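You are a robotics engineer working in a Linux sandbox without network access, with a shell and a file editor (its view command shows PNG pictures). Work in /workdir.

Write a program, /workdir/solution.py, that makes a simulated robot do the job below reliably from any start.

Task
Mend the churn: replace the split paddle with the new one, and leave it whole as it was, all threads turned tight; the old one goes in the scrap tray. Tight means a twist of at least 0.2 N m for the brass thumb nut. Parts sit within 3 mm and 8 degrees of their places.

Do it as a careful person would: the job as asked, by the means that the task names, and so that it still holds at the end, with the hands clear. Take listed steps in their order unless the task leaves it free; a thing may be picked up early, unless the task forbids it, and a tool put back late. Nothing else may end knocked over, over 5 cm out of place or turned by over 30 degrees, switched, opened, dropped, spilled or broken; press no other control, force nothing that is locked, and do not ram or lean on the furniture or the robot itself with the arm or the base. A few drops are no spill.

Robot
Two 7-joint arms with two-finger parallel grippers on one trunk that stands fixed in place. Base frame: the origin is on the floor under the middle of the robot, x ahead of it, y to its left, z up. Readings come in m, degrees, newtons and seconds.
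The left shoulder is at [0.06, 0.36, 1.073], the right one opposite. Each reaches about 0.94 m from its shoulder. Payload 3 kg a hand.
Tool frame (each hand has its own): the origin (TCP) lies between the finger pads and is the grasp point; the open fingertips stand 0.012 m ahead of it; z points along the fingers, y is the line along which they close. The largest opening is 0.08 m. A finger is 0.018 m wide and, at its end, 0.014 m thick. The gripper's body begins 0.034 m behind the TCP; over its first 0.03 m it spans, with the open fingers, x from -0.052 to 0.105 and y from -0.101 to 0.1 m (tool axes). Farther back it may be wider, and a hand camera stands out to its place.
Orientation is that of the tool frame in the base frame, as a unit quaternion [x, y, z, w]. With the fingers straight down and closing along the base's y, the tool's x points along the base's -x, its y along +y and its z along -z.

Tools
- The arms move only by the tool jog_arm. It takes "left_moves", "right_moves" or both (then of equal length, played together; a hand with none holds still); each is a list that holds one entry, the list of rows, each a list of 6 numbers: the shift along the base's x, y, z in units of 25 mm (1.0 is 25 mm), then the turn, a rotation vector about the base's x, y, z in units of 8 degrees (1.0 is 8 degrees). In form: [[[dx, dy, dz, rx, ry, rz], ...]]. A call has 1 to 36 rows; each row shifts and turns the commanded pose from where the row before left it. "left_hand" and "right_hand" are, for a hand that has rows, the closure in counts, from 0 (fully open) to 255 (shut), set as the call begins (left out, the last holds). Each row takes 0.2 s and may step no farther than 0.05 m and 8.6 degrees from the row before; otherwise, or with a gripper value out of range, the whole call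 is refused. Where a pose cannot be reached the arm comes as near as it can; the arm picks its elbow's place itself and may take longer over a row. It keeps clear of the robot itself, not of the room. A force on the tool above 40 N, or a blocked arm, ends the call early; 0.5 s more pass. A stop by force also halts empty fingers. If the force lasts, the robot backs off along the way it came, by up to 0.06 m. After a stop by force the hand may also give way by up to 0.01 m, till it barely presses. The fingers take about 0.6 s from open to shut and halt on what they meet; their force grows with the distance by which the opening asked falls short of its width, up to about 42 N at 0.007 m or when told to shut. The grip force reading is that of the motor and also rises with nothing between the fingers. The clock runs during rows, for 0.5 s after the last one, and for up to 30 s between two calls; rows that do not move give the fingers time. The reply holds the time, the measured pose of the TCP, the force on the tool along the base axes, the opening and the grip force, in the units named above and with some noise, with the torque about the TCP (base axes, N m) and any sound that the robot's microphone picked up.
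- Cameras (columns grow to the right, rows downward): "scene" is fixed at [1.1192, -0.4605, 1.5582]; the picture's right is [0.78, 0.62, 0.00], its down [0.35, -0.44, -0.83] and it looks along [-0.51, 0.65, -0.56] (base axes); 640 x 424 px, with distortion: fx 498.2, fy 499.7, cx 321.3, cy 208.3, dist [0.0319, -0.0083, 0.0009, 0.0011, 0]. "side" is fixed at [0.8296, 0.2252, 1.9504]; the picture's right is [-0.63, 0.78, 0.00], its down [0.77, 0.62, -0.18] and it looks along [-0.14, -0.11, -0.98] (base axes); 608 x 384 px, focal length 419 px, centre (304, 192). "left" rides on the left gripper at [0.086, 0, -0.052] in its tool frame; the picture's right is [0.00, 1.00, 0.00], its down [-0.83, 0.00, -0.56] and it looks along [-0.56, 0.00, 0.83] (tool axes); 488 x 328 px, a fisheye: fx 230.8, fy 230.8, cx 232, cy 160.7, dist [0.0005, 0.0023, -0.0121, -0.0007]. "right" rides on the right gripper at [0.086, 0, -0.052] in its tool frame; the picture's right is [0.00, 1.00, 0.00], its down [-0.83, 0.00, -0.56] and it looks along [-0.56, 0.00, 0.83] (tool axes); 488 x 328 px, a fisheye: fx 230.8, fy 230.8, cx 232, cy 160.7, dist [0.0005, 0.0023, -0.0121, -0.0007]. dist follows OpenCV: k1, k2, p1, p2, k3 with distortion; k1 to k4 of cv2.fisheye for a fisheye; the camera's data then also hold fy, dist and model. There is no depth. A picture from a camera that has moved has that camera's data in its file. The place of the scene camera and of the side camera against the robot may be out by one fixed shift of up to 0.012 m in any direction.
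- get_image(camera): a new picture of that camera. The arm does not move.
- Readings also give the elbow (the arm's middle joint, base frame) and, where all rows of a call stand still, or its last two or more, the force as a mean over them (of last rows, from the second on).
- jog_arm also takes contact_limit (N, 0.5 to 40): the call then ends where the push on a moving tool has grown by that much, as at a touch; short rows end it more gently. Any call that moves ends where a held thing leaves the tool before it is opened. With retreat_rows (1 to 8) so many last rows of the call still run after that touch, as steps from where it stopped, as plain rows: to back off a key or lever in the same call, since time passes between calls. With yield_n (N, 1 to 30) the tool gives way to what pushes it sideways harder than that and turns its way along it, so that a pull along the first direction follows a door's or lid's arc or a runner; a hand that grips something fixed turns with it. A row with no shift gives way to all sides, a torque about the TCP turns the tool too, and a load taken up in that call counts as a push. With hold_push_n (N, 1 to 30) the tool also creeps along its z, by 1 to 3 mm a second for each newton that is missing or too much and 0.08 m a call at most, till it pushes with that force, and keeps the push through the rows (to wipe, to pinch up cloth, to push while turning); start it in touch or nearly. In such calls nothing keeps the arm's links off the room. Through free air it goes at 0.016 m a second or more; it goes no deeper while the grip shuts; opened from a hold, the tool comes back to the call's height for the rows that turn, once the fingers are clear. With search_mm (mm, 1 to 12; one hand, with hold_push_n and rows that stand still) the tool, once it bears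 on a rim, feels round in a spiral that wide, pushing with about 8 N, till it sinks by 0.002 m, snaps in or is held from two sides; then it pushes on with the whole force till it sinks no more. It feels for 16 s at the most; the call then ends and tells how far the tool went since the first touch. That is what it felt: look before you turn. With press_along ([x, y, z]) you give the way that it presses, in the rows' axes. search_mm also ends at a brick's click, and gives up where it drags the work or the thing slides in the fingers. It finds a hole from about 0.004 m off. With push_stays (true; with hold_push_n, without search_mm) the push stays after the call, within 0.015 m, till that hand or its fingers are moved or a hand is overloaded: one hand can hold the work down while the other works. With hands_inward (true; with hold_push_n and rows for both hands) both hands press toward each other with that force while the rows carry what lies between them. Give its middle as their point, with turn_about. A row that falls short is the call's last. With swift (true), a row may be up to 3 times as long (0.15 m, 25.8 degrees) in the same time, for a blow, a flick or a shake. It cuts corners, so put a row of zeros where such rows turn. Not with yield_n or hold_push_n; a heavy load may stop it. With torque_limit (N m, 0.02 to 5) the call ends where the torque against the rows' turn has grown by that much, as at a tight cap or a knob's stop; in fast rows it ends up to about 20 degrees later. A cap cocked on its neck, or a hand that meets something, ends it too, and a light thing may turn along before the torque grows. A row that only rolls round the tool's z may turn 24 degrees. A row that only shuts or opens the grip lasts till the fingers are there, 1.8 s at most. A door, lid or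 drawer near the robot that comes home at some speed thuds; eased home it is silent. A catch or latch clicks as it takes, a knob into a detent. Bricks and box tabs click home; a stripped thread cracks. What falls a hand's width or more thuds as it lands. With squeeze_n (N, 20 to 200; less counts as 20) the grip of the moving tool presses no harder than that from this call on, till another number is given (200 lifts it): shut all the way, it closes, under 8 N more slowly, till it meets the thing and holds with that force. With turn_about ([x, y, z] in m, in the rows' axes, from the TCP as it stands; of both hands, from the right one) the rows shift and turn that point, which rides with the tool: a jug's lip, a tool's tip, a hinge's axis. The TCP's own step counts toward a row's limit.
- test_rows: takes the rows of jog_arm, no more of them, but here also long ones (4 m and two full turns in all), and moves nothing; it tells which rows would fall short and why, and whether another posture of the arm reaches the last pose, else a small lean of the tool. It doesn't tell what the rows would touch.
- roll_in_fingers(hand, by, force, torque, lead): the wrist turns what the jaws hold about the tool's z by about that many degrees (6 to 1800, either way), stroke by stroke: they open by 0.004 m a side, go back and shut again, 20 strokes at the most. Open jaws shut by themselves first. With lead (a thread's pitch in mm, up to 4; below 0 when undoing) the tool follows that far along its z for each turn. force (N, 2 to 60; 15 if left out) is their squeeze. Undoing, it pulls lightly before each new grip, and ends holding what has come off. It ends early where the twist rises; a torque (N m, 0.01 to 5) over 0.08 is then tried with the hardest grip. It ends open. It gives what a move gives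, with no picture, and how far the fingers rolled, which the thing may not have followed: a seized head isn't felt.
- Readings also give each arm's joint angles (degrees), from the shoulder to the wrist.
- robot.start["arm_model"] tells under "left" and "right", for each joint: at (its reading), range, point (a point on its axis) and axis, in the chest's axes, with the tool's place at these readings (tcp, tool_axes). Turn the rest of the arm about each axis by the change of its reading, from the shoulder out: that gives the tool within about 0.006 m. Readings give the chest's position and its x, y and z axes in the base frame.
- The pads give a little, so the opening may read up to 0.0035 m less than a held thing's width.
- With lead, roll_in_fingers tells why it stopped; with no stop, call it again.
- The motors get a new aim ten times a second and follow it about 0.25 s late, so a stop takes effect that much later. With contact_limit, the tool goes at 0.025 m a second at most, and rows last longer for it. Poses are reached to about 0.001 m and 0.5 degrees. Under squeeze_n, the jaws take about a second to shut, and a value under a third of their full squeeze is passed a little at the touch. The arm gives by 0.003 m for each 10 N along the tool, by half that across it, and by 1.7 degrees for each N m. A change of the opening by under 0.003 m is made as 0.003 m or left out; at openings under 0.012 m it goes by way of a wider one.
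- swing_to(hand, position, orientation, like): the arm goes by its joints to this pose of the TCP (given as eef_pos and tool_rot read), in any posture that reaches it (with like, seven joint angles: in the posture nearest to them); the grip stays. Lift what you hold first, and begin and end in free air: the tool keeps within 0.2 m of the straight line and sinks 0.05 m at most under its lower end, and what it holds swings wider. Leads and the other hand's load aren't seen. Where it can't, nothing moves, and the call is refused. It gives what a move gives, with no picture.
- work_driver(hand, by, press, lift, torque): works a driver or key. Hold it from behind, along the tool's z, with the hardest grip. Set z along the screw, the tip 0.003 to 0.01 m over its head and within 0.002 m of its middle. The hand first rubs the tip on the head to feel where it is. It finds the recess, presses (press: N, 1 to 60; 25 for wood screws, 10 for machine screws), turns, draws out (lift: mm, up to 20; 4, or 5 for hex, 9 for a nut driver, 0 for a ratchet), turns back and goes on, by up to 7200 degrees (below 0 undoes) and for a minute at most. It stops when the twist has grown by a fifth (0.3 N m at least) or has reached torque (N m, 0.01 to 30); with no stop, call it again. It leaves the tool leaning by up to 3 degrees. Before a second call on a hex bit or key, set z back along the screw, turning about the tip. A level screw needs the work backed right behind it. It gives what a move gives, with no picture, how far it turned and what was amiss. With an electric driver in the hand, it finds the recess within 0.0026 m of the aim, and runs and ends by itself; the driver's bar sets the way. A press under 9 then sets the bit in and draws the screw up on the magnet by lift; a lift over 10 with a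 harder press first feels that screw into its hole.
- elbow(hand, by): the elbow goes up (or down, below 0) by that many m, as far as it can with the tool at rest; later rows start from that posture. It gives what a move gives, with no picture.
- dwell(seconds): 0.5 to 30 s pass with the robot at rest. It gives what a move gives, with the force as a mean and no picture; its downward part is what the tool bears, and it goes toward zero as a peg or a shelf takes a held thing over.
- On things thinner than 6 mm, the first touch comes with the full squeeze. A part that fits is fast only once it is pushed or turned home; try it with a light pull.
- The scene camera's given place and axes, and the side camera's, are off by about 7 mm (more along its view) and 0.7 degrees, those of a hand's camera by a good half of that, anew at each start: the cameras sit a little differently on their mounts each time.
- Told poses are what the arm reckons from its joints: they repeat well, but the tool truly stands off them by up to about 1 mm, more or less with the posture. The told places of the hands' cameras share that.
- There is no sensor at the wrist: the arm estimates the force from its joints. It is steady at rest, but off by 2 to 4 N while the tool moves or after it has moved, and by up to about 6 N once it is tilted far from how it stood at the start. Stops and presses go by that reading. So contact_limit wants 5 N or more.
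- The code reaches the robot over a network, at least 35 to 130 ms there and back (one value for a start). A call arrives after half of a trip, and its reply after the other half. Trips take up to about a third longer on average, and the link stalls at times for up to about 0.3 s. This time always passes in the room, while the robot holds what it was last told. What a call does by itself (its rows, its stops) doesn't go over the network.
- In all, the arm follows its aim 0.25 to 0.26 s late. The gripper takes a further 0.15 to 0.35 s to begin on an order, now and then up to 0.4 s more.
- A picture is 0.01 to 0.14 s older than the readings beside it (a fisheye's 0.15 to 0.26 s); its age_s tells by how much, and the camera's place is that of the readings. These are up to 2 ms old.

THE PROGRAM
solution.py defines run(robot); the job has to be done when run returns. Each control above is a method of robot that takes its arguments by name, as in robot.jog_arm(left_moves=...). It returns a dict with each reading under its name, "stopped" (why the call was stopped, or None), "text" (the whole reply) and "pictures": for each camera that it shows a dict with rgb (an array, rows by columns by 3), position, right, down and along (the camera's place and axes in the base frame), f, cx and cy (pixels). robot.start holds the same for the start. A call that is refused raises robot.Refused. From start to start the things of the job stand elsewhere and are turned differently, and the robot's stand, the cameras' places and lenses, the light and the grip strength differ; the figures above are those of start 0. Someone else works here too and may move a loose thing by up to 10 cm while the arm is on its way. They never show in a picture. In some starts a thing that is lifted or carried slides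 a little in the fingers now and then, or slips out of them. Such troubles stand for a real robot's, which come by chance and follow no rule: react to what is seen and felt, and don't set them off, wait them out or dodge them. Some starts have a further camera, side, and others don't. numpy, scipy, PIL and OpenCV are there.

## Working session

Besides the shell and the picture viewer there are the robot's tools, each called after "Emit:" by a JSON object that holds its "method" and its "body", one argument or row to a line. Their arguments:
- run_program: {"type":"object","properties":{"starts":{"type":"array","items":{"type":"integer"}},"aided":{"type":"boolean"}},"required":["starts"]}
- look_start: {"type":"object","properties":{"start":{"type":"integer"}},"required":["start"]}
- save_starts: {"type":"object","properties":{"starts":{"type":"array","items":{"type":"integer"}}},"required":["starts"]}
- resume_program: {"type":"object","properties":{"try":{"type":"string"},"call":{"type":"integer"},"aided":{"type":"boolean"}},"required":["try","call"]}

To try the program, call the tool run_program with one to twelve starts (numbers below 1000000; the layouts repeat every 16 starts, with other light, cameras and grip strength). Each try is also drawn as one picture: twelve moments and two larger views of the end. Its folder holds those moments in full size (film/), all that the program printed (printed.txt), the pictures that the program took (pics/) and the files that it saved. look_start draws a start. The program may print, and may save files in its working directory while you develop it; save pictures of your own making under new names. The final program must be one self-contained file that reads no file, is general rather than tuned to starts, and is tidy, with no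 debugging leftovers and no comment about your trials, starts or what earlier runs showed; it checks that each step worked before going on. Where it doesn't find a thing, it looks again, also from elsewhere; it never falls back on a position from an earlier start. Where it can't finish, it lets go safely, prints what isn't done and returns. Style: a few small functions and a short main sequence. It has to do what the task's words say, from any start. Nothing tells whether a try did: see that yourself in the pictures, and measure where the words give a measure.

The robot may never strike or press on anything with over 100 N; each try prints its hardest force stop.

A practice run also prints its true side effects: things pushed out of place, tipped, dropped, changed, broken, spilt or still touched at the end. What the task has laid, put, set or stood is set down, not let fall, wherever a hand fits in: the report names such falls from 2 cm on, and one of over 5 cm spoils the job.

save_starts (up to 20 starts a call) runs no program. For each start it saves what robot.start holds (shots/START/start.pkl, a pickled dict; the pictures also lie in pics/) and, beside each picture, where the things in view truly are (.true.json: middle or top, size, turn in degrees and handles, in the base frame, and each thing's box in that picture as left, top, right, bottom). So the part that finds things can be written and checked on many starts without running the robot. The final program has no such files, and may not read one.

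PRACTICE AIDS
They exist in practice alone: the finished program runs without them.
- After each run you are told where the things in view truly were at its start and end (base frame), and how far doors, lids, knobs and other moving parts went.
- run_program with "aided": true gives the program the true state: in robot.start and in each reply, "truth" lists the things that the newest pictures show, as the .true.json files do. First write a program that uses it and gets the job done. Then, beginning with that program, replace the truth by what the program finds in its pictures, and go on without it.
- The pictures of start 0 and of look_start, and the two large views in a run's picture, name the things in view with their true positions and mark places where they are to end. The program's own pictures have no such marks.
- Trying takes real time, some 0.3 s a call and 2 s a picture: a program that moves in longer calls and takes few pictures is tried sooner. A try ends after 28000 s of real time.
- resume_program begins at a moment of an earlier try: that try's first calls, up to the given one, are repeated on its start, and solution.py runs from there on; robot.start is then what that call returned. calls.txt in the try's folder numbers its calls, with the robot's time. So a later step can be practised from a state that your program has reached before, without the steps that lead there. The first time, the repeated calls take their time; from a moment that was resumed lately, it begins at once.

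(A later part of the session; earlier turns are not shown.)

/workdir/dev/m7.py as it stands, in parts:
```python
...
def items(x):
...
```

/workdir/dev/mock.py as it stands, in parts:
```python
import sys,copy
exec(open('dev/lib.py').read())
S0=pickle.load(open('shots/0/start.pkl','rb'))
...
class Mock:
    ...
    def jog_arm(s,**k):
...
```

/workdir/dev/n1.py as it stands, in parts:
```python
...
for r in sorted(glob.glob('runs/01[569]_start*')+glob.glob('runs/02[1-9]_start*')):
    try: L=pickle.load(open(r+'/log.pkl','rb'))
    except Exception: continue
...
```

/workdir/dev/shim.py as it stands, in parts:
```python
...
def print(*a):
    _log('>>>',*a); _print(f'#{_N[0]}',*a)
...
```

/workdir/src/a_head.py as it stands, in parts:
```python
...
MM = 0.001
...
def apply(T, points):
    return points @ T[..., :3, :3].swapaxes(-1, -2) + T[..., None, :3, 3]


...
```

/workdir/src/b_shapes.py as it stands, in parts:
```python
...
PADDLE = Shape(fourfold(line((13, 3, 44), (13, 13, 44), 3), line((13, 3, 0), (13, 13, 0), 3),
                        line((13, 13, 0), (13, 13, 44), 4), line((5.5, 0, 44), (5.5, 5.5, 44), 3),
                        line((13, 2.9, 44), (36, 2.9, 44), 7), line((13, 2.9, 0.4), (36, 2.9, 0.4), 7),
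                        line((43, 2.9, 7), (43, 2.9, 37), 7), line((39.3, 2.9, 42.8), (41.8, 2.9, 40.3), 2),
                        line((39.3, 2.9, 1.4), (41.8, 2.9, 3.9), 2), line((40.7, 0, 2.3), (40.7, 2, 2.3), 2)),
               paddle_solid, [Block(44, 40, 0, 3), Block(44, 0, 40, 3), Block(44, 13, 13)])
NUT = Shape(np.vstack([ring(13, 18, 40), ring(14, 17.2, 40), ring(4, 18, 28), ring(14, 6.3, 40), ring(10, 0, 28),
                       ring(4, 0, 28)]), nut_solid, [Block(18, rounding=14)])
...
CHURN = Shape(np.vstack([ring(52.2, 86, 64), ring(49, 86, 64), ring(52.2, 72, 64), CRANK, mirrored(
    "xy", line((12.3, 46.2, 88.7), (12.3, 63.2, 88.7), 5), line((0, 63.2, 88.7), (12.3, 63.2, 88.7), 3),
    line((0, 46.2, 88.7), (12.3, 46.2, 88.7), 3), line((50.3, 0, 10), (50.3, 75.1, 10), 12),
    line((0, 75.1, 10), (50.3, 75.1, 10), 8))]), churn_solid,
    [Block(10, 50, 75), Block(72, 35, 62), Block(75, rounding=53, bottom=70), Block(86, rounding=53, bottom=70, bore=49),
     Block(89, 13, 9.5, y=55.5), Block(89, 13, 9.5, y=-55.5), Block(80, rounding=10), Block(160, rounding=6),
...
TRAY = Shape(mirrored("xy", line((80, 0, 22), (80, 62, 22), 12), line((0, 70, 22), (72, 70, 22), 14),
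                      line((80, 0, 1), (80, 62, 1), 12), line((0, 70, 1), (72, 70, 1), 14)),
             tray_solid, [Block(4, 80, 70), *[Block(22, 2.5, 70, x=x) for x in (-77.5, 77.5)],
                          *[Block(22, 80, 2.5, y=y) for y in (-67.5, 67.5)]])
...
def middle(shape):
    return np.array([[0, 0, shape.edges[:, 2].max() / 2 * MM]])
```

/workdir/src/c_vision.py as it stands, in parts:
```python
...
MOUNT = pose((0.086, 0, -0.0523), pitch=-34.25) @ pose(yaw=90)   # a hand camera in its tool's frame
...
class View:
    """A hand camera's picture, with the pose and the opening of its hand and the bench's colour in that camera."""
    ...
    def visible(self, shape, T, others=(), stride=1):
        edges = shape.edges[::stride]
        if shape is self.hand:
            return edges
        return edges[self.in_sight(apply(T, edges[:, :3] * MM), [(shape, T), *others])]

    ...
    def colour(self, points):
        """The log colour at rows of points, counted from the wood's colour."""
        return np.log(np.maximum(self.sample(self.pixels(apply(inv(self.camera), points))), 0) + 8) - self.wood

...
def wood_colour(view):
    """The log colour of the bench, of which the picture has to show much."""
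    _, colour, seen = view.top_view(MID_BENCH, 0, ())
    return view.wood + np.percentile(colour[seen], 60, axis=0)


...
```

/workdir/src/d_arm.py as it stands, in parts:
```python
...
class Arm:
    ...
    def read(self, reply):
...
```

```bash
cd /workdir && grep -n -B6 -A8 "40 N\|above 40\|blocked" runs/022_start42/log.txt | grep -v truth | cut -c1-330 | head -40; for s in 14 20 21 24 26 30 38; do echo == $s; grep -B2 -A3 "slipped" runs/019_start$s/log.txt | cut -c1-260; done
```

```text
127-#93 t171.3 R get_ n0 d[0.0,0.0,0.0,0.0,0.0,0.0] {'camera': 'right'} -> [711.3,-147.8,945.1,18.3,-7.0,-0.1] F[0.7,0.0,1.2] T[0.03,0.05,0.19] w0.054 g0.0 q7 1.1 
129-      find new paddle: ([710.4, -147.8, 860.0, 63.8, 0.0, 0.0], 'mid', [710.4, -147.8, 882.0], 'tilt 0') support 0.74 cpu 0.1
130-#94 t172.4 R jog_ n1 d[-1.3,1.2,-0.4,-0.0,0.0,0.5] {} -> [710.4,-146.8,945.4,18.7,-6.8,-0.1] F[0.4,-1.0,1.1] T[0.16,-0.02,0.15] w0.054 g0.0 q7 0.7 
131-#95 t175.2 R jog_ n11 d[0.0,0.0,-50.4,0.0,0.0,0.0] {'contact_limit': 8} -> [710.1,-146.9,893.8,18.7,-6.8,-0.1] F[-0.1,0.4,1.1] T[-0.02,-0.01,0.24] w0.054 g0.0 q7 1.0 
132-#96 t177.0 R jog_ n1 d[0.0,0.0,0.0,0.0,0.0,0.0] {'right_hand': 255} -> [710.2,-146.9,894.2,18.7,-6.8,-0.1] F[0.1,0.8,1.3] T[-0.13,-0.02,0.22] w0.0367 g38.1 q7 1.0 
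133:#97 t178.8 R jog_ n11 d[0.0,0.0,50.0,0.0,0.0,0.0] {'contact_limit': 15} -> [710.4,-147.3,916.2,18.7,-6.9,-0.2] F[0.3,-0.1,2.5] T[-0.13,0.04,0.1] w0.0365 g0.0 q7 0.9 STOP stopped in row 7 (right hand): the force on the tool passed its limit at 40 N (the readings are from after the
134:      | stops so far: 1, the hardest at 40 N
135-#98 t180.1 R jog_ n1 d[0.0,0.0,0.0,0.0,0.0,0.0] {'right_hand': 83} -> [710.3,-147.3,916.1,18.7,-6.9,-0.2] F[0.5,-0.3,0.9] T[0.01,-0.03,0.08] w0.0543 g0.0 q7 0.9 
136:      | stops so far: 1, the hardest at 40 N
137-#99 t181.1 R jog_ n2 d[0.0,0.0,28.8,0.0,-0.0,-0.0] {} -> [710.5,-146.7,945.3,18.7,-6.9,-0.2] F[-0.5,0.6,-0.5] T[-0.02,-0.22,-0.04] w0.0543 g0.0 q7 0.8 
138:      | stops so far: 1, the hardest at 40 N
139-      plan left w 0.0368 open 0.054 hand [710.4, -147.8, 895.0, -71.2, -14.0, 0.0] cpu 0.1
140-#100 t185.6 R jog_ n19 d[-290.4,-272.7,305.0,-0.9,6.8,-18.7] {} -> [419.8,-419.7,1250.1,0.2,-0.2,0.1] F[0.1,0.9,-0.5] T[0.06,0.0,-0.13] w0.0543 g0.0 q7 -4.8 
141:      | stops so far: 1, the hardest at 40 N
142-#101 t191.5 L jog_ n26 d[290.4,-567.8,-305.0,-7.6,-10.7,-71.2] {'left_hand': 83} -> [711.3,-148.6,945.0,-71.0,-13.7,0.4] F[1.8,-1.9,-1.1] T[0.19,0.05,-0.03] w0.0537 g0.1 q7 -33.2 
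143:      | stops so far: 1, the hardest at 40 N
144-#102 t191.5 L get_ n0 d[0.0,0.0,0.0,0.0,0.0,0.0] {'camera': 'left'} -> [711.3,-148.6,945.0,-71.0,-13.7,0.4] F[1.8,-1.9,-1.1] T[0.19,0.05,-0.03] w0.0537 g0.1 q7 -33.2 
146-      find new paddle: ([711.3, -148.1, 859.0, 63.9, 0.0, 0.0], 'mid', [711.3, -148.1, 881.0], 'tilt 0') support 0.67 cpu 0.1
147-#103 t192.6 L jog_ n1 d[0.9,-0.4,-1.0,0.0,0.0,0.1] {} -> [712.0,-149.0,944.2,-71.0,-13.7,0.4] F[0.7,-2.6,1.3] T[0.27,0.0,0.02] w0.0537 g0.0 q7 -33.2 
148:      | stops so far: 1, the hardest at 40 N
149-#104 t195.4 L jog_ n11 d[0.0,0.0,-50.2,0.0,0.0,0.0] {'contact_limit': 8} -> [711.8,-149.0,893.5,-71.0,-13.7,0.4] F[1.7,-2.9,1.9] T[0.35,0.25,0.04] w0.0537 g0.0 q7 -33.6 
150:      | stops so far: 1, the hardest at 40 N
151-#105 t197.2 L jog_ n1 d[0.0,0.0,0.0,0.0,0.0,0.0] {'left_hand': 255} -> [711.7,-148.9,893.8,-70.9,-13.6,0.3] F[0.7,-2.7,0.4] T[0.29,0.16,0.01] w0.0367 g38.1 q7 -33.6 
152:      | stops so far: 1, the hardest at 40 N
153-#106 t200.0 L jog_ n11 d[0.0,0.0,50.0,0.0,0.0,0.0] {'contact_limit': 15} -> [712.3,-149.4,943.1,-70.9,-13.6,0.3] F[0.6,-3.1,-3.5] T[0.14,0.05,0.08] w0.0367 g38.5 q7 -33.2 
154:      | stops so far: 1, the hardest at 40 N
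155-#107 t203.3 L jog_ n13 d[-31.4,248.3,125.6,-0.0,-0.0,26.0] {} -> [680.7,98.4,1068.7,-44.9,-13.7,0.2] F[-1.5,-2.8,-1.5] T[0.3,-0.17,0.03] w0.0367 g37.7 q7 -24.8 
156:      | stops so far: 1, the hardest at 40 N
157-#108 t203.3 L get_ n0 d[0.0,0.0,0.0,0.0,0.0,0.0] {'camera': 'left'} -> [680.7,98.4,1068.7,-44.9,-13.7,0.2] F[-1.5,-2.8,-1.5] T[0.3,-0.17,0.03] w0.0367 g37.7 q7 -24.8 
159-      find_in_hand new paddle: ([680.3, 99.4, 1035.8, 90.3, -0.1, -0.6], 'mid', [680.0, 99.3, 1057.8], 'tilt 1') support 0.61 cpu 0.4
160-      find_near churn: ([679.6, 100.3, 860.6, 0.2, 0.0, 0.0], 'mid', [679.6, 100.3, 904.9], 'tilt 0') support 0.84 cpu 0.1
161-#109 t204.8 L jog_ n1 d[0.6,-0.7,-2.0,0.2,0.7,0.1] {} -> [681.7,98.2,1067.2,-45.0,-13.3,-0.1] F[-0.9,-3.3,1.4] T[0.34,-0.08,0.02] w0.0367 g37.9 q7 -24.8 
162:      | stops so far: 1, the hardest at 40 N
163-#110 t205.6 L jog_ n1 d[-0.9,0.8,0.2,-0.2,0.1,0.0] {} -> [680.7,98.5,1066.9,-45.0,-13.3,-0.1] F[0.6,-2.7,0.9] T[0.29,0.03,0.0] w0.0367 g37.7 q7 -24.8 
164:      | stops so far: 1, the hardest at 40 N
165-#111 t206.5 L jog_ n1 d[-0.2,0.6,0.4,-0.2,0.1,0.0] {} -> [680.0,98.6,1068.0,-44.8,-13.2,-0.7] F[0.6,-3.9,-0.3] T[0.41,-0.02,0.01] w0.0367 g37.7 q7 -25.2 
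166:      | stops so far: 1, the hardest at 40 N
167-#112 t207.3 L jog_ n1 d[0.3,0.6,-0.4,0.1,-0.2,-0.0] {} -> [680.2,99.9,1067.4,-44.8,-13.3,-0.5] F[0.5,-2.9,-1.7] T[0.28,-0.06,0.01] w0.0367 g38.3 q7 -25.2 
168:      | stops so far: 1, the hardest at 40 N
169-#113 t211.3 L jog_ n15 d[0.0,0.0,-73.0,0.0,0.0,0.0] {'contact_limit': 8} -> [681.0,99.4,997.7,-44.8,-13.3,-0.4] F[1.1,-1.5,1.8] T[0.23,0.26,0.04] w0.0367 g38.6 q7 -25.6 STOP stopped in row 15 (left hand): the force on the tool changed by as much as was asked; the commanded pose now l
== 14
#56 t105.5 L jog_ n19 d[-2.9,335.9,-126.2,-0.1,-0.1,-75.4] {} -> [676.4,365.3,1081.2,4.6,0.1,-0.2] F[0.4,-0.5,-1.6] T[0.05,0.08,-0.09] w0.0 g27.1 q7 2.9 STOP stopped in row 12 (left hand): the held thing left the tool; the commanded pose is now the measured on
      | heard: thud
>>> the thumb nut slipped out of the fingers; looking for it
#57 t107.0 L jog_ n1 d[0.0,0.0,0.0,0.0,0.0,0.0] {'left_hand': 0} -> [676.5,365.8,1081.0,4.6,0.1,-0.1] F[0.5,-0.3,-1.0] T[0.04,0.06,-0.07] w0.0798 g0.0 q7 2.9 
#58 t107.0 L get_ n0 d[0.0,0.0,0.0,0.0,0.0,0.0] {'camera': 'left'} -> [676.5,365.8,1081.0,4.6,0.1,-0.1] F[0.5,-0.3,-1.0] T[0.04,0.06,-0.07] w0.0798 g0.0 q7 2.9 
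      truth {'new paddle': ([0.657, -0.218, 0.882], -62.0, 0), 'thumb nut': ([0.677, 0.327, 0.869], 17.0, 0), 'split paddle': ([0.68, 0.05, 0.986], -90.0, 0), 'scrap tray': ([0.794, 0.23, 0.871], -85.0, 0)}
== 20
#58 t104.5 L jog_ n19 d[16.7,358.2,-126.9,-0.0,-0.0,-75.4] {} -> [688.9,224.3,1080.2,38.2,0.1,-0.3] F[0.6,0.4,0.5] T[-0.23,-0.05,-0.01] w0.0 g31.3 q7 49.0 STOP stopped in row 7 (left hand): the held thing left the tool; the commanded pose is now the measured o
      | heard: thud
>>> the thumb nut slipped out of the fingers; looking for it
#59 t105.9 L jog_ n1 d[0.0,0.0,0.0,0.0,0.0,0.0] {'left_hand': 0} -> [688.8,224.8,1080.2,38.2,0.1,-0.3] F[1.4,-0.2,-0.1] T[-0.19,0.15,-0.07] w0.0797 g0.0 q7 49.0 
#60 t105.9 L get_ n0 d[0.0,0.0,0.0,0.0,0.0,0.0] {'camera': 'left'} -> [688.8,224.8,1080.2,38.2,0.1,-0.3] F[1.4,-0.2,-0.1] T[-0.19,0.15,-0.07] w0.0797 g0.0 q7 49.0 
      truth {'new paddle': ([0.802, -0.18, 0.882], 114.0, 0), 'thumb nut': ([0.678, 0.31, 0.878], 170.0, 90), 'split paddle': ([0.68, 0.05, 0.986], -90.0, 0), 'scrap tray': ([0.696, 0.247, 0.871], -92.0, 0)}
== 21
== 24
#59 t106.0 L jog_ n20 d[-2.1,-180.4,-126.5,0.0,-0.0,-86.3] {} -> [628.6,167.1,1080.5,70.7,0.0,0.2] F[-1.0,-1.3,1.0] T[-0.17,-0.01,0.03] w0.0 g33.4 q7 89.8 STOP stopped in row 4 (left hand): the held thing left the tool; the commanded pose is now the measured o
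      | heard: thud
>>> the thumb nut slipped out of the fingers; looking for it
#60 t107.6 L jog_ n1 d[0.0,0.0,0.0,0.0,0.0,0.0] {'left_hand': 0} -> [628.7,167.1,1080.7,70.8,0.0,0.2] F[-1.0,-1.6,1.4] T[-0.08,-0.01,0.03] w0.0799 g0.0 q7 89.9 
#61 t107.6 L get_ n0 d[0.0,0.0,0.0,0.0,0.0,0.0] {'camera': 'left'} -> [628.7,167.1,1080.7,70.8,0.0,0.2] F[-1.0,-1.6,1.4] T[-0.08,-0.01,0.03] w0.0799 g0.0 q7 89.9 
      truth {'new paddle': ([0.775, 0.135, 0.882], -154.0, 0), 'thumb nut': ([0.623, 0.11, 0.869], 82.0, 0), 'split paddle': ([0.63, 0.2, 0.986], -90.0, 0), 'scrap tray': ([0.65, 0.384, 0.871], -80.0, 0)}
== 26
===== park_nut
#57 t100.5 L jog_ n23 d[-20.1,160.4,-126.5,-0.0,-0.0,-109.3] {} -> [681.3,100.9,1060.3,79.1,0.2,-0.3] F[-1.1,-1.1,0.1] T[0.06,-0.04,-0.01] w0.0 g28.3 q7 100.4 STOP stopped in row 1 (left hand): the held thing left the tool; the commanded pose is now the measur
>>> the thumb nut slipped out of the fingers; looking for it
#58 t102.1 L jog_ n1 d[0.0,0.0,0.0,0.0,0.0,0.0] {'left_hand': 0} -> [681.5,101.1,1060.4,79.1,0.2,-0.3] F[-1.2,-0.8,-2.1] T[0.03,-0.05,-0.02] w0.0801 g0.0 q7 100.4 
#59 t102.1 L get_ n0 d[0.0,0.0,0.0,0.0,0.0,0.0] {'camera': 'left'} -> [681.5,101.1,1060.4,79.1,0.2,-0.3] F[-1.2,-0.8,-2.1] T[0.03,-0.05,-0.02] w0.0801 g0.0 q7 100.4 
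      truth {'new paddle': ([0.711, -0.148, 0.882], -116.0, 0), 'thumb nut': ([0.68, 0.1, 1.024], 95.0, 0), 'split paddle': ([0.68, 0.1, 0.986], -90.0, 0), 'scrap tray': ([0.822, 0.3, 0.871], -72.0, 0)}
== 30
#56 t100.5 L jog_ n19 d[-0.3,317.6,-127.2,-0.0,0.0,-75.4] {} -> [679.2,367.5,1033.7,-0.2,0.2,0.1] F[1.4,-0.3,0.8] T[0.19,0.24,-0.01] w0.0 g29.9 q7 -2.1 STOP stopped in row 14 (left hand): the held thing left the tool; the commanded pose is now the measured one
      | heard: thud
>>> the thumb nut slipped out of the fingers; looking for it
#57 t102.1 L jog_ n1 d[0.0,0.0,0.0,0.0,0.0,0.0] {'left_hand': 0} -> [679.1,367.4,1033.3,-0.2,0.2,0.1] F[1.3,0.1,0.8] T[0.1,0.22,0.02] w0.0799 g0.1 q7 -2.1 
      | heard: thud, thud, thud, thud
#58 t102.1 L get_ n0 d[0.0,0.0,0.0,0.0,0.0,0.0] {'camera': 'left'} -> [679.1,367.4,1033.3,-0.2,0.2,0.1] F[1.3,0.1,0.8] T[0.1,0.22,0.02] w0.0799 g0.1 q7 -2.1 
== 38
#60 t103.9 L jog_ n32 d[-41.9,139.1,-126.8,-0.0,0.0,-173.3] {} -> [651.5,246.9,1079.9,-36.8,-0.0,0.3] F[-0.9,-0.4,-0.5] T[0.21,0.06,0.1] w0.0 g26.8 q7 -25.4 STOP stopped in row 18 (left hand): the held thing left the tool; the commanded pose is now the measure
      | heard: thud
>>> the thumb nut slipped out of the fingers; looking for it
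#61 t105.5 L jog_ n1 d[0.0,0.0,0.0,0.0,0.0,0.0] {'left_hand': 0} -> [651.5,246.5,1079.8,-36.9,0.0,0.4] F[-1.1,-1.4,0.1] T[0.36,0.09,0.12] w0.0799 g0.0 q7 -25.4 
#62 t105.5 L get_ n0 d[0.0,0.0,0.0,0.0,0.0,0.0] {'camera': 'left'} -> [651.5,246.5,1079.8,-36.9,0.0,0.4] F[-1.1,-1.4,0.1] T[0.36,0.09,0.12] w0.0799 g0.0 q7 -25.4 
      truth {'new paddle': ([0.747, -0.127, 0.882], -144.0, 0), 'thumb nut': ([0.651, 0.252, 0.869], -19.0, 0), 'split paddle': ([0.68, 0.15, 0.986], -90.0, 0), 'scrap tray': ([0.753, 0.389, 0.871], -99.0, 0)}
```

```bash
cd /workdir && grep -n "255}" runs/022_start46/log.txt | cut -c1-200 | sed -n 8,14p; cat > solution.py <<'E'
def run(robot):
    def go(mm,n=1,**k):
        r=robot.jog_arm(left_moves=[[[0]*6]*n],left_hand=round(255*(1-mm/80)),**k)
        print(mm,k,'t',r['time'],'w',r['left_gripper_width'],'g',r['left_gripper_force'],r['stopped']); return r['left_gripper_width']*1000
    w=go(0)
    for d in (3,2,1.5,1,.6,.3):
        go(0); go(w-d); go(w-d,3)
    for d in (3,2,1.5,1,.6,.3):
        go(54); go(w-d); go(w-d,3)
E
```

```text
69:#54 t94.1 L jog_ n1 d[0.0,0.0,0.0,0.0,0.0,0.0] {'left_hand': 255} -> [679.8,50.1,1032.3,141.1,-0.0,-0.1] F[-2.7,0.2,-0.4] T[-0.23,-0.09,-0.07] w0.0274 g31.8 q7 -180.4 
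95:#69 t120.4 L jog_ n1 d[0.0,0.0,0.0,0.0,0.0,0.0] {'left_hand': 255} -> [680.6,51.3,999.6,44.8,-0.2,-0.1] F[-1.0,2.0,0.5] T[-0.13,-0.21,-0.01] w0.0367 g31.8 q7 71.4 
119:#83 t148.4 R jog_ n1 d[0.0,0.0,0.0,0.0,0.0,0.0] {'right_hand': 255} -> [658.2,-219.4,895.8,-17.4,0.0,-0.0] F[-0.8,0.5,0.8] T[-0.03,-0.06,-0.01] w0.0367 g32.0 q7 31.3 
143:#97 t176.1 L jog_ n1 d[0.0,0.0,0.0,0.0,0.0,0.0] {'left_hand': 255} -> [638.4,190.5,876.3,-30.0,-0.0,-0.1] F[1.1,2.2,-0.2] T[-0.22,0.18,0.01] w0.0274 g31.9 q7 -14.3 
163:#110 t193.7 L jog_ n1 d[0.0,0.0,0.0,0.0,0.0,0.0] {'left_hand': 255} -> [680.1,50.0,1032.6,75.6,-0.3,0.0] F[1.3,0.0,-0.7] T[0.16,-0.11,-0.06] w0.0266 g32.2 q7 99.4 
167:#114 t202.3 L jog_ n1 d[0.0,0.0,0.0,0.0,0.0,0.0] {'left_hand': 255} -> [680.1,50.1,1030.9,75.4,0.1,0.1] F[-0.1,2.1,0.9] T[0.08,-0.08,-0.08] w0.027 g31.7 q7 99.1 
171:#118 t210.8 L jog_ n1 d[0.0,0.0,0.0,0.0,0.0,0.0] {'left_hand': 255} -> [680.0,50.2,1030.4,75.3,-0.2,0.3] F[0.3,2.6,-0.9] T[-0.16,-0.12,-0.14] w0.0274 g31.7 q7 99.3 
```

Emit:
{"method": "resume_program", "body": {
  "try": "022_start46",
  "call": 96,
  "aided": true
}}

```text
start 46: the program ran to its end; ended at 219 s after 37 calls; force stops 0; side effects: dasher nut is still touched; picture: runs/023_start46/film.png
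truly, at the start (base frame, m): new paddle middle [0.657, -0.218, 0.882], turned -62.0 degrees; brass thumb nut middle [0.68, 0.05, 1.017], turned -90.0 degrees; split paddle middle [0.68, 0.05, 0.986], turned -90.0 degrees; scrap tray top [0.794, 0.23, 0.864], turned -85.0 degrees
truly, at the end (base frame, m): new paddle middle [0.68, 0.05, 0.986], turned -90.0 degrees; brass thumb nut middle [0.64, 0.189, 0.869], turned 1.0 degrees; split paddle middle [0.796, 0.232, 0.886], turned -85.0 degrees; scrap tray top [0.794, 0.23, 0.864], turned -85.0 degrees; scrap tray middle [0.794, 0.23, 0.871], turned -85.0 degrees; keeper tray middle [0.785, 0.27, 0.723], slid to 0.0001 (shut 0.0, open 0.27); pippin tray middle [0.785, 0.27, 0.614], slid to 0.0 (shut 0.0, open 0.27); pearmain tray middle [0.785, 0.27, 0.505], slid to 0.0 (shut 0.0, open 0.27); ripening tomato tray middle [0.785, -0.17, 0.723], slid to 0.0 (shut 0.0, open 0.27)
truly, parts that move: ripening tomato tray slides from 0 (shut) to 270 (open) mm: 0 at the start, 0 to 0 on the way, 0 at the end; keeper tray slides from 0 (shut) to 270 (open) mm: 0.1 at the start, 0.1 to 0.1 on the way, 0.1 at the end; pippin tray slides from 0 (shut) to 270 (open) mm: 0 at the start, 0 to 0 on the way, 0 at the end; pearmain tray slides from 0 (shut) to 270 (open) mm: 0 at the start, 0 to 0 on the way, 0 at the end; produce scale pan slides from -1 (shut) to 14 (open) mm: 0 at the start, 0 to 0 on the way, 0 at the end; winter lemon tray slides from 0 (shut) to 270 (open) mm: 0 at the start, 0 to 0 on the way, 0 at the end; early quince tray slides from 0 (shut) to 270 (open) mm: 0 at the start, 0 to 0 on the way, 0 at the end
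0 {} t 176.1 w 0.0274 g 32.0 None
0 {} t 176.8 w 0.0274 g 32.3 None
24.400000000000002 {} t 178.1 w 0.0277 g 20.4 None
24.400000000000002 {} t 179.2 w 0.0277 g 20.0 None
0 {} t 180.5 w 0.0274 g 31.0 None
25.400000000000002 {} t 181.8 w 0.0277 g 20.0 None
25.400000000000002 {} t 182.9 w 0.0277 g 19.9 None
0 {} t 184.2 w 0.0274 g 31.2 None
25.900000000000002 {} t 185.4 w 0.0277 g 20.2 None
25.900000000000002 {} t 186.6 w 0.0277 g 19.9 None
0 {} t 187.8 w 0.0274 g 31.5 None
26.400000000000002 {} t 189.1 w 0.0277 g 20.2 None
26.400000000000002 {} t 190.2 w 0.0277 g 19.9 None
0 {} t 191.4 w 0.0274 g 31.8 None
26.8 {} t 192.7 w 0.0277 g 19.2 None
26.8 {} t 193.8 w 0.0277 g 20.0 None
0 {} t 195.1 w 0.0274 g 32.0 None
27.1 {} t 196.3 w 0.0277 g 20.4 None
27.1 {} t 197.5 w 0.0277 g 20.1 None
54 {} t 198.7 w 0.0536 g 0.0 None
24.400000000000002 {} t 200.0 w 0.0277 g 20.2 None
24.400000000000002 {} t 201.2 w 0.0277 g 19.5 None
54 {} t 202.1 w 0.0536 g 0.0 None
25.400000000000002 {} t 203.5 w 0.0277 g 18.8 None
25.400000000000002 {} t 204.6 w 0.0277 g 19.3 None
54 {} t 205.8 w 0.0536 g 0.0 None
25.900000000000002 {} t 207.1 w 0.0277 g 19.6 None
25.900000000000002 {} t 208.3 w 0.0277 g 19.3 None
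54 {} t 209.6 w 0.0536 g 0.2 None
26.400000000000002 {} t 210.8 w 0.0277 g 19.4 None
26.400000000000002 {} t 211.9 w 0.0277 g 18.9 None
54 {} t 213.1 w 0.0536 g 0.1 None
26.8 {} t 214.2 w 0.0277 g 19.3 None
26.8 {} t 215.4 w 0.0277 g 19.2 None
54 {} t 216.7 w 0.0536 g 0.1 None
27.1 {} t 218.1 w 0.0277 g 19.0 None
27.1 {} t 219.2 w 0.0277 g 19.5 None
```

```bash
cd /workdir && grep -E " w0\.0(2[5-8]|3[4-7]|0[5-7])[0-9]* g([0-9]|1[0-9])\.[0-9] " runs/01[5-9]*/log.txt runs/022*/log.txt | grep -v "hand': 134\|w0.037[5-9]" | cut -c1-250 | head -20; echo; for f in runs/022_start*/log.txt; do grep -h "find_in_hand" $f | awk '{print $2,$3,$(NF-4),$(NF-2)}' | tr '\n' ';'; echo; done
```

```text
runs/019_start21/log.txt:#167 t287.7 L jog_ n13 d[0.0,0.0,0.0,0.0,0.0,293.9] {} -> [680.3,50.2,1025.5,75.5,0.4,-0.1] F[0.0,-0.4,-2.3] T[0.09,0.04,0.07] w0.0374 g0.1 q7 100.1 
runs/019_start21/log.txt:#168 t288.4 L jog_ n1 d[0.5,0.2,-0.8,0.0,-0.1,0.0] {} -> [681.2,51.0,1024.2,75.0,0.4,-0.1] F[-1.0,-0.3,-2.2] T[0.04,-0.08,0.11] w0.0374 g0.1 q7 99.6 
runs/019_start21/log.txt:#169 t289.2 L jog_ n1 d[-0.9,-0.9,1.3,0.3,0.0,0.3] {} -> [680.4,49.6,1025.5,75.5,-0.3,0.0] F[-2.9,0.0,-1.5] T[0.05,-0.19,0.07] w0.0374 g0.2 q7 100.5 
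runs/019_start26/log.txt:#56 t100.0 L jog_ n5 d[0.0,0.0,20.0,0.0,-0.0,0.0] {'contact_limit': 8} -> [681.5,101.1,1053.2,79.1,0.2,-0.3] F[-0.6,-1.1,-0.8] T[0.12,-0.03,-0.01] w0.0278 g0.0 q7 100.4 
runs/019_start41/log.txt:#163 t303.3 L jog_ n13 d[0.0,0.0,0.0,0.0,-0.0,294.0] {} -> [679.9,48.6,1024.6,75.6,0.1,-0.3] F[1.3,-0.6,0.1] T[0.2,0.1,-0.02] w0.0374 g0.1 q7 100.5 
runs/019_start41/log.txt:#164 t304.1 L jog_ n1 d[0.4,0.7,-0.9,-0.1,0.0,-0.0] {} -> [680.7,49.8,1023.5,75.3,0.1,-0.3] F[0.4,0.0,-0.6] T[0.12,-0.02,-0.04] w0.0374 g0.0 q7 100.1 
runs/019_start41/log.txt:#165 t304.9 L jog_ n1 d[-0.6,-0.6,0.9,0.1,0.2,0.0] {} -> [680.1,48.8,1024.4,75.3,0.0,0.2] F[1.0,-0.3,-1.0] T[0.16,0.02,-0.04] w0.0374 g0.0 q7 100.3 
runs/022_start42/log.txt:#97 t178.8 R jog_ n11 d[0.0,0.0,50.0,0.0,0.0,0.0] {'contact_limit': 15} -> [710.4,-147.3,916.2,18.7,-6.9,-0.2] F[0.3,-0.1,2.5] T[-0.13,0.04,0.1] w0.0365 g0.0 q7 0.9 STOP stopped in row 7 (right hand): the force on the tool pa
runs/022_start46/log.txt:#153 t275.6 L jog_ n13 d[0.0,0.0,0.0,-0.0,-0.0,293.7] {} -> [680.5,50.4,1025.8,75.4,0.1,0.1] F[-0.5,1.1,-0.6] T[-0.01,-0.07,-0.14] w0.0374 g0.1 q7 99.0 
runs/022_start46/log.txt:#154 t276.4 L jog_ n1 d[-0.2,0.2,-1.7,0.1,0.1,-0.0] {} -> [680.0,50.6,1023.6,74.9,0.1,0.1] F[-0.4,2.6,0.0] T[-0.1,-0.06,-0.16] w0.0374 g0.0 q7 98.5 
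runs/022_start46/log.txt:#155 t277.1 L jog_ n1 d[0.1,-0.2,0.9,0.0,-0.1,0.4] {} -> [680.0,50.4,1024.2,75.4,0.2,-0.0] F[-0.1,2.3,-1.2] T[-0.12,-0.01,-0.19] w0.0374 g0.0 q7 99.0 

thumb nut: 0') 0.89;split paddle: 1') 0.66;split paddle: 0') 0.72;new paddle: 1') 0.79;thumb nut: 0') 0.91;
thumb nut: 1') 0.79;split paddle: 0') 0.58;new paddle: 1') 0.67;thumb nut: 0') 0.77;
thumb nut: 0') 0.85;split paddle: 1') 0.52;new paddle: 1') 0.77;thumb nut: 0') 0.88;
thumb nut: 0') 0.86;
thumb nut: 0') 0.87;split paddle: 1') 0.53;new paddle: 0') 0.70;thumb nut: 1') 0.85;
thumb nut: 1') 0.85;
thumb nut: 1') 0.81;split paddle: 1') 0.61;new paddle: 0') 0.71;thumb nut: 99') 0.84;thumb nut: 1') 0.90;
thumb nut: 0') 0.82;split paddle: 0') 0.60;new paddle: 1') 0.61;thumb nut: 0') 0.80;

thumb nut: 1') 0.82;split paddle: 0') 0.61;new paddle: 0') 0.78;thumb nut: 1') 0.85;
thumb nut: 1') 0.85;split paddle: 1') 0.74;new paddle: 1') 0.66;thumb nut: 1') 0.94;
thumb nut: 0') 0.85;split paddle: 1') 0.70;new paddle: 1') 0.68;thumb nut: 1') 0.84;
```

```bash
cd /workdir && cat > dev/c1.py <<'E'
exec(open('dev/lib.py').read())
def load(pat):
    for r in sorted(sum((glob.glob(p) for p in pat.split(',')),[])):
        try: L=pickle.load(open(r+'/log.pkl','rb'))
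        except Exception: continue
        wood={e['side']:wood_colour(View(e['pic'],e['tool'],e['w'],MOUNT,0)) for e in L if e['n']==0}
        for e in L:
            fs=[f for f in e.get('finds',[]) if isinstance(f,dict)]
            if fs and wood:
                e['run']=r[5:]; e['view']=View(e['pic'],e['tool'],e['w'],fs[0]['mount'],wood[e['side']]); e['tr']={t['name'].replace('brass ',''):t for t in e['truth'] or []}; e['finds']=fs
                yield e
def inner(v,shape,T,others=()):
    ed=v.visible(shape,T,others)
    return v.colour(apply(T,.75*ed[:,:3]*MM+.25*middle(shape))[None])[0] if len(ed)>24 else None
E
cat > dev/c2.py <<'E'
exec(open('dev/c1.py').read())
rows={}
for e in load('runs/022_*'):
    for f in e['finds']:
        T,s=f['r']
        if T is None or s<.5 or f['thing'] not in e['tr'] and f['thing']!='churn': continue
        sh={'split paddle':PADDLE,'new paddle':PADDLE,'thumb nut':NUT,'scrap tray':TRAY,'churn':CHURN}[f['thing']]
        t=e['tr'].get(f['thing'],{}); c=t.get('centre') or t.get('top')
        ok=f['thing']=='churn' or norm(apply(T,middle(sh))[0]-c)<.02
        col=inner(e['view'],sh,T)
        if col is None: continue
        g=col[:,1]; rb=col[:,0]-col[:,2]; rg=col[:,0]-col[:,1]
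        rows.setdefault((f['thing'],ok),[]).append(np.r_[s,np.percentile(g,(20,50,80)),np.percentile(rb,(20,50,80)),np.percentile(rg,(20,50,80))])
np.set_printoptions(precision=2)
for k,v in rows.items():
    v=np.array(v); print(k,len(v)); print(np.percentile(v,(0,10,50,90,100),axis=0))
E
python3 dev/c2.py
```

```text
('churn', True) 86
[[ 0.52 -1.59 -1.05 -0.8  -0.39 -0.37 -0.34 -0.16 -0.14 -0.13]
 [ 0.56 -1.4  -0.92 -0.66 -0.37 -0.33 -0.26 -0.15 -0.13 -0.08]
 [ 0.7  -1.25 -0.75 -0.46 -0.34 -0.23  0.17 -0.13 -0.08  0.14]
 [ 0.87 -0.66 -0.36 -0.09 -0.29 -0.14  0.38 -0.1  -0.04  0.24]
 [ 0.92 -0.41 -0.16  0.15 -0.26  0.18  0.49 -0.08  0.11  0.26]]
('scrap tray', np.True_) 22
[[ 0.63 -1.55 -1.13 -0.94 -0.75 -0.72 -0.64 -0.33 -0.3  -0.25]
 [ 0.72 -1.33 -1.06 -0.89 -0.74 -0.69 -0.55 -0.32 -0.28 -0.21]
 [ 0.87 -0.97 -0.79 -0.63 -0.65 -0.59 -0.37 -0.27 -0.24 -0.12]
 [ 0.98 -0.63 -0.32 -0.26 -0.56 -0.44 -0.14 -0.23 -0.16 -0.05]
 [ 1.   -0.41 -0.24 -0.13 -0.4  -0.38 -0.08 -0.14 -0.13 -0.  ]]
('new paddle', np.True_) 40
[[ 0.61 -1.55 -1.21 -1.    0.13  0.34  0.39  0.12  0.18  0.21]
 [ 0.67 -1.29 -0.99 -0.88  0.24  0.36  0.45  0.14  0.19  0.23]
 [ 0.77 -1.03 -0.76 -0.52  0.29  0.43  0.51  0.16  0.21  0.25]
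 [ 0.84 -0.84 -0.58 -0.27  0.37  0.53  0.61  0.2   0.26  0.29]
 [ 0.86 -0.61 -0.45 -0.14  0.5   0.55  0.67  0.24  0.29  0.33]]
('thumb nut', np.True_) 64
[[ 0.6  -1.4  -1.24 -0.99  0.17  0.29  0.47 -0.02  0.05  0.1 ]
 [ 0.77 -1.16 -0.94 -0.76  0.27  0.36  0.62  0.05  0.07  0.19]
 [ 0.84 -0.85 -0.64 -0.48  0.39  0.45  0.76  0.09  0.11  0.23]
 [ 0.91 -0.69 -0.32 -0.07  0.47  0.53  0.86  0.11  0.14  0.26]
 [ 0.98 -0.35 -0.1   0.17  0.55  0.72  0.91  0.16  0.22  0.31]]
('split paddle', np.True_) 33
[[ 0.52 -1.83 -1.6  -1.49 -0.31 -0.25 -0.23 -0.11 -0.09 -0.07]
 [ 0.59 -1.73 -1.5  -1.23 -0.28 -0.23 -0.21 -0.1  -0.07 -0.06]
 [ 0.71 -1.4  -1.09 -0.8  -0.22 -0.19 -0.15 -0.08 -0.06 -0.04]
 [ 0.76 -1.2  -0.97 -0.66 -0.17 -0.14 -0.09 -0.06 -0.04 -0.01]
 [ 0.9  -1.1  -0.86 -0.55 -0.14 -0.08 -0.04 -0.03  0.    0.02]]
('split paddle', np.False_) 15
[[ 0.54 -1.52 -1.44 -1.27 -0.79 -0.76 -0.67 -0.36 -0.34 -0.28]
 [ 0.55 -1.48 -1.4  -0.93 -0.79 -0.75 -0.66 -0.36 -0.32 -0.28]
 [ 0.56 -1.04 -0.98 -0.7  -0.7  -0.67 -0.64 -0.3  -0.27 -0.26]
 [ 0.59 -0.74 -0.68 -0.4   0.33  0.44  0.54  0.22  0.26  0.29]
 [ 0.61 -0.15  0.2   0.21  0.48  0.6   0.65  0.24  0.29  0.31]]
```

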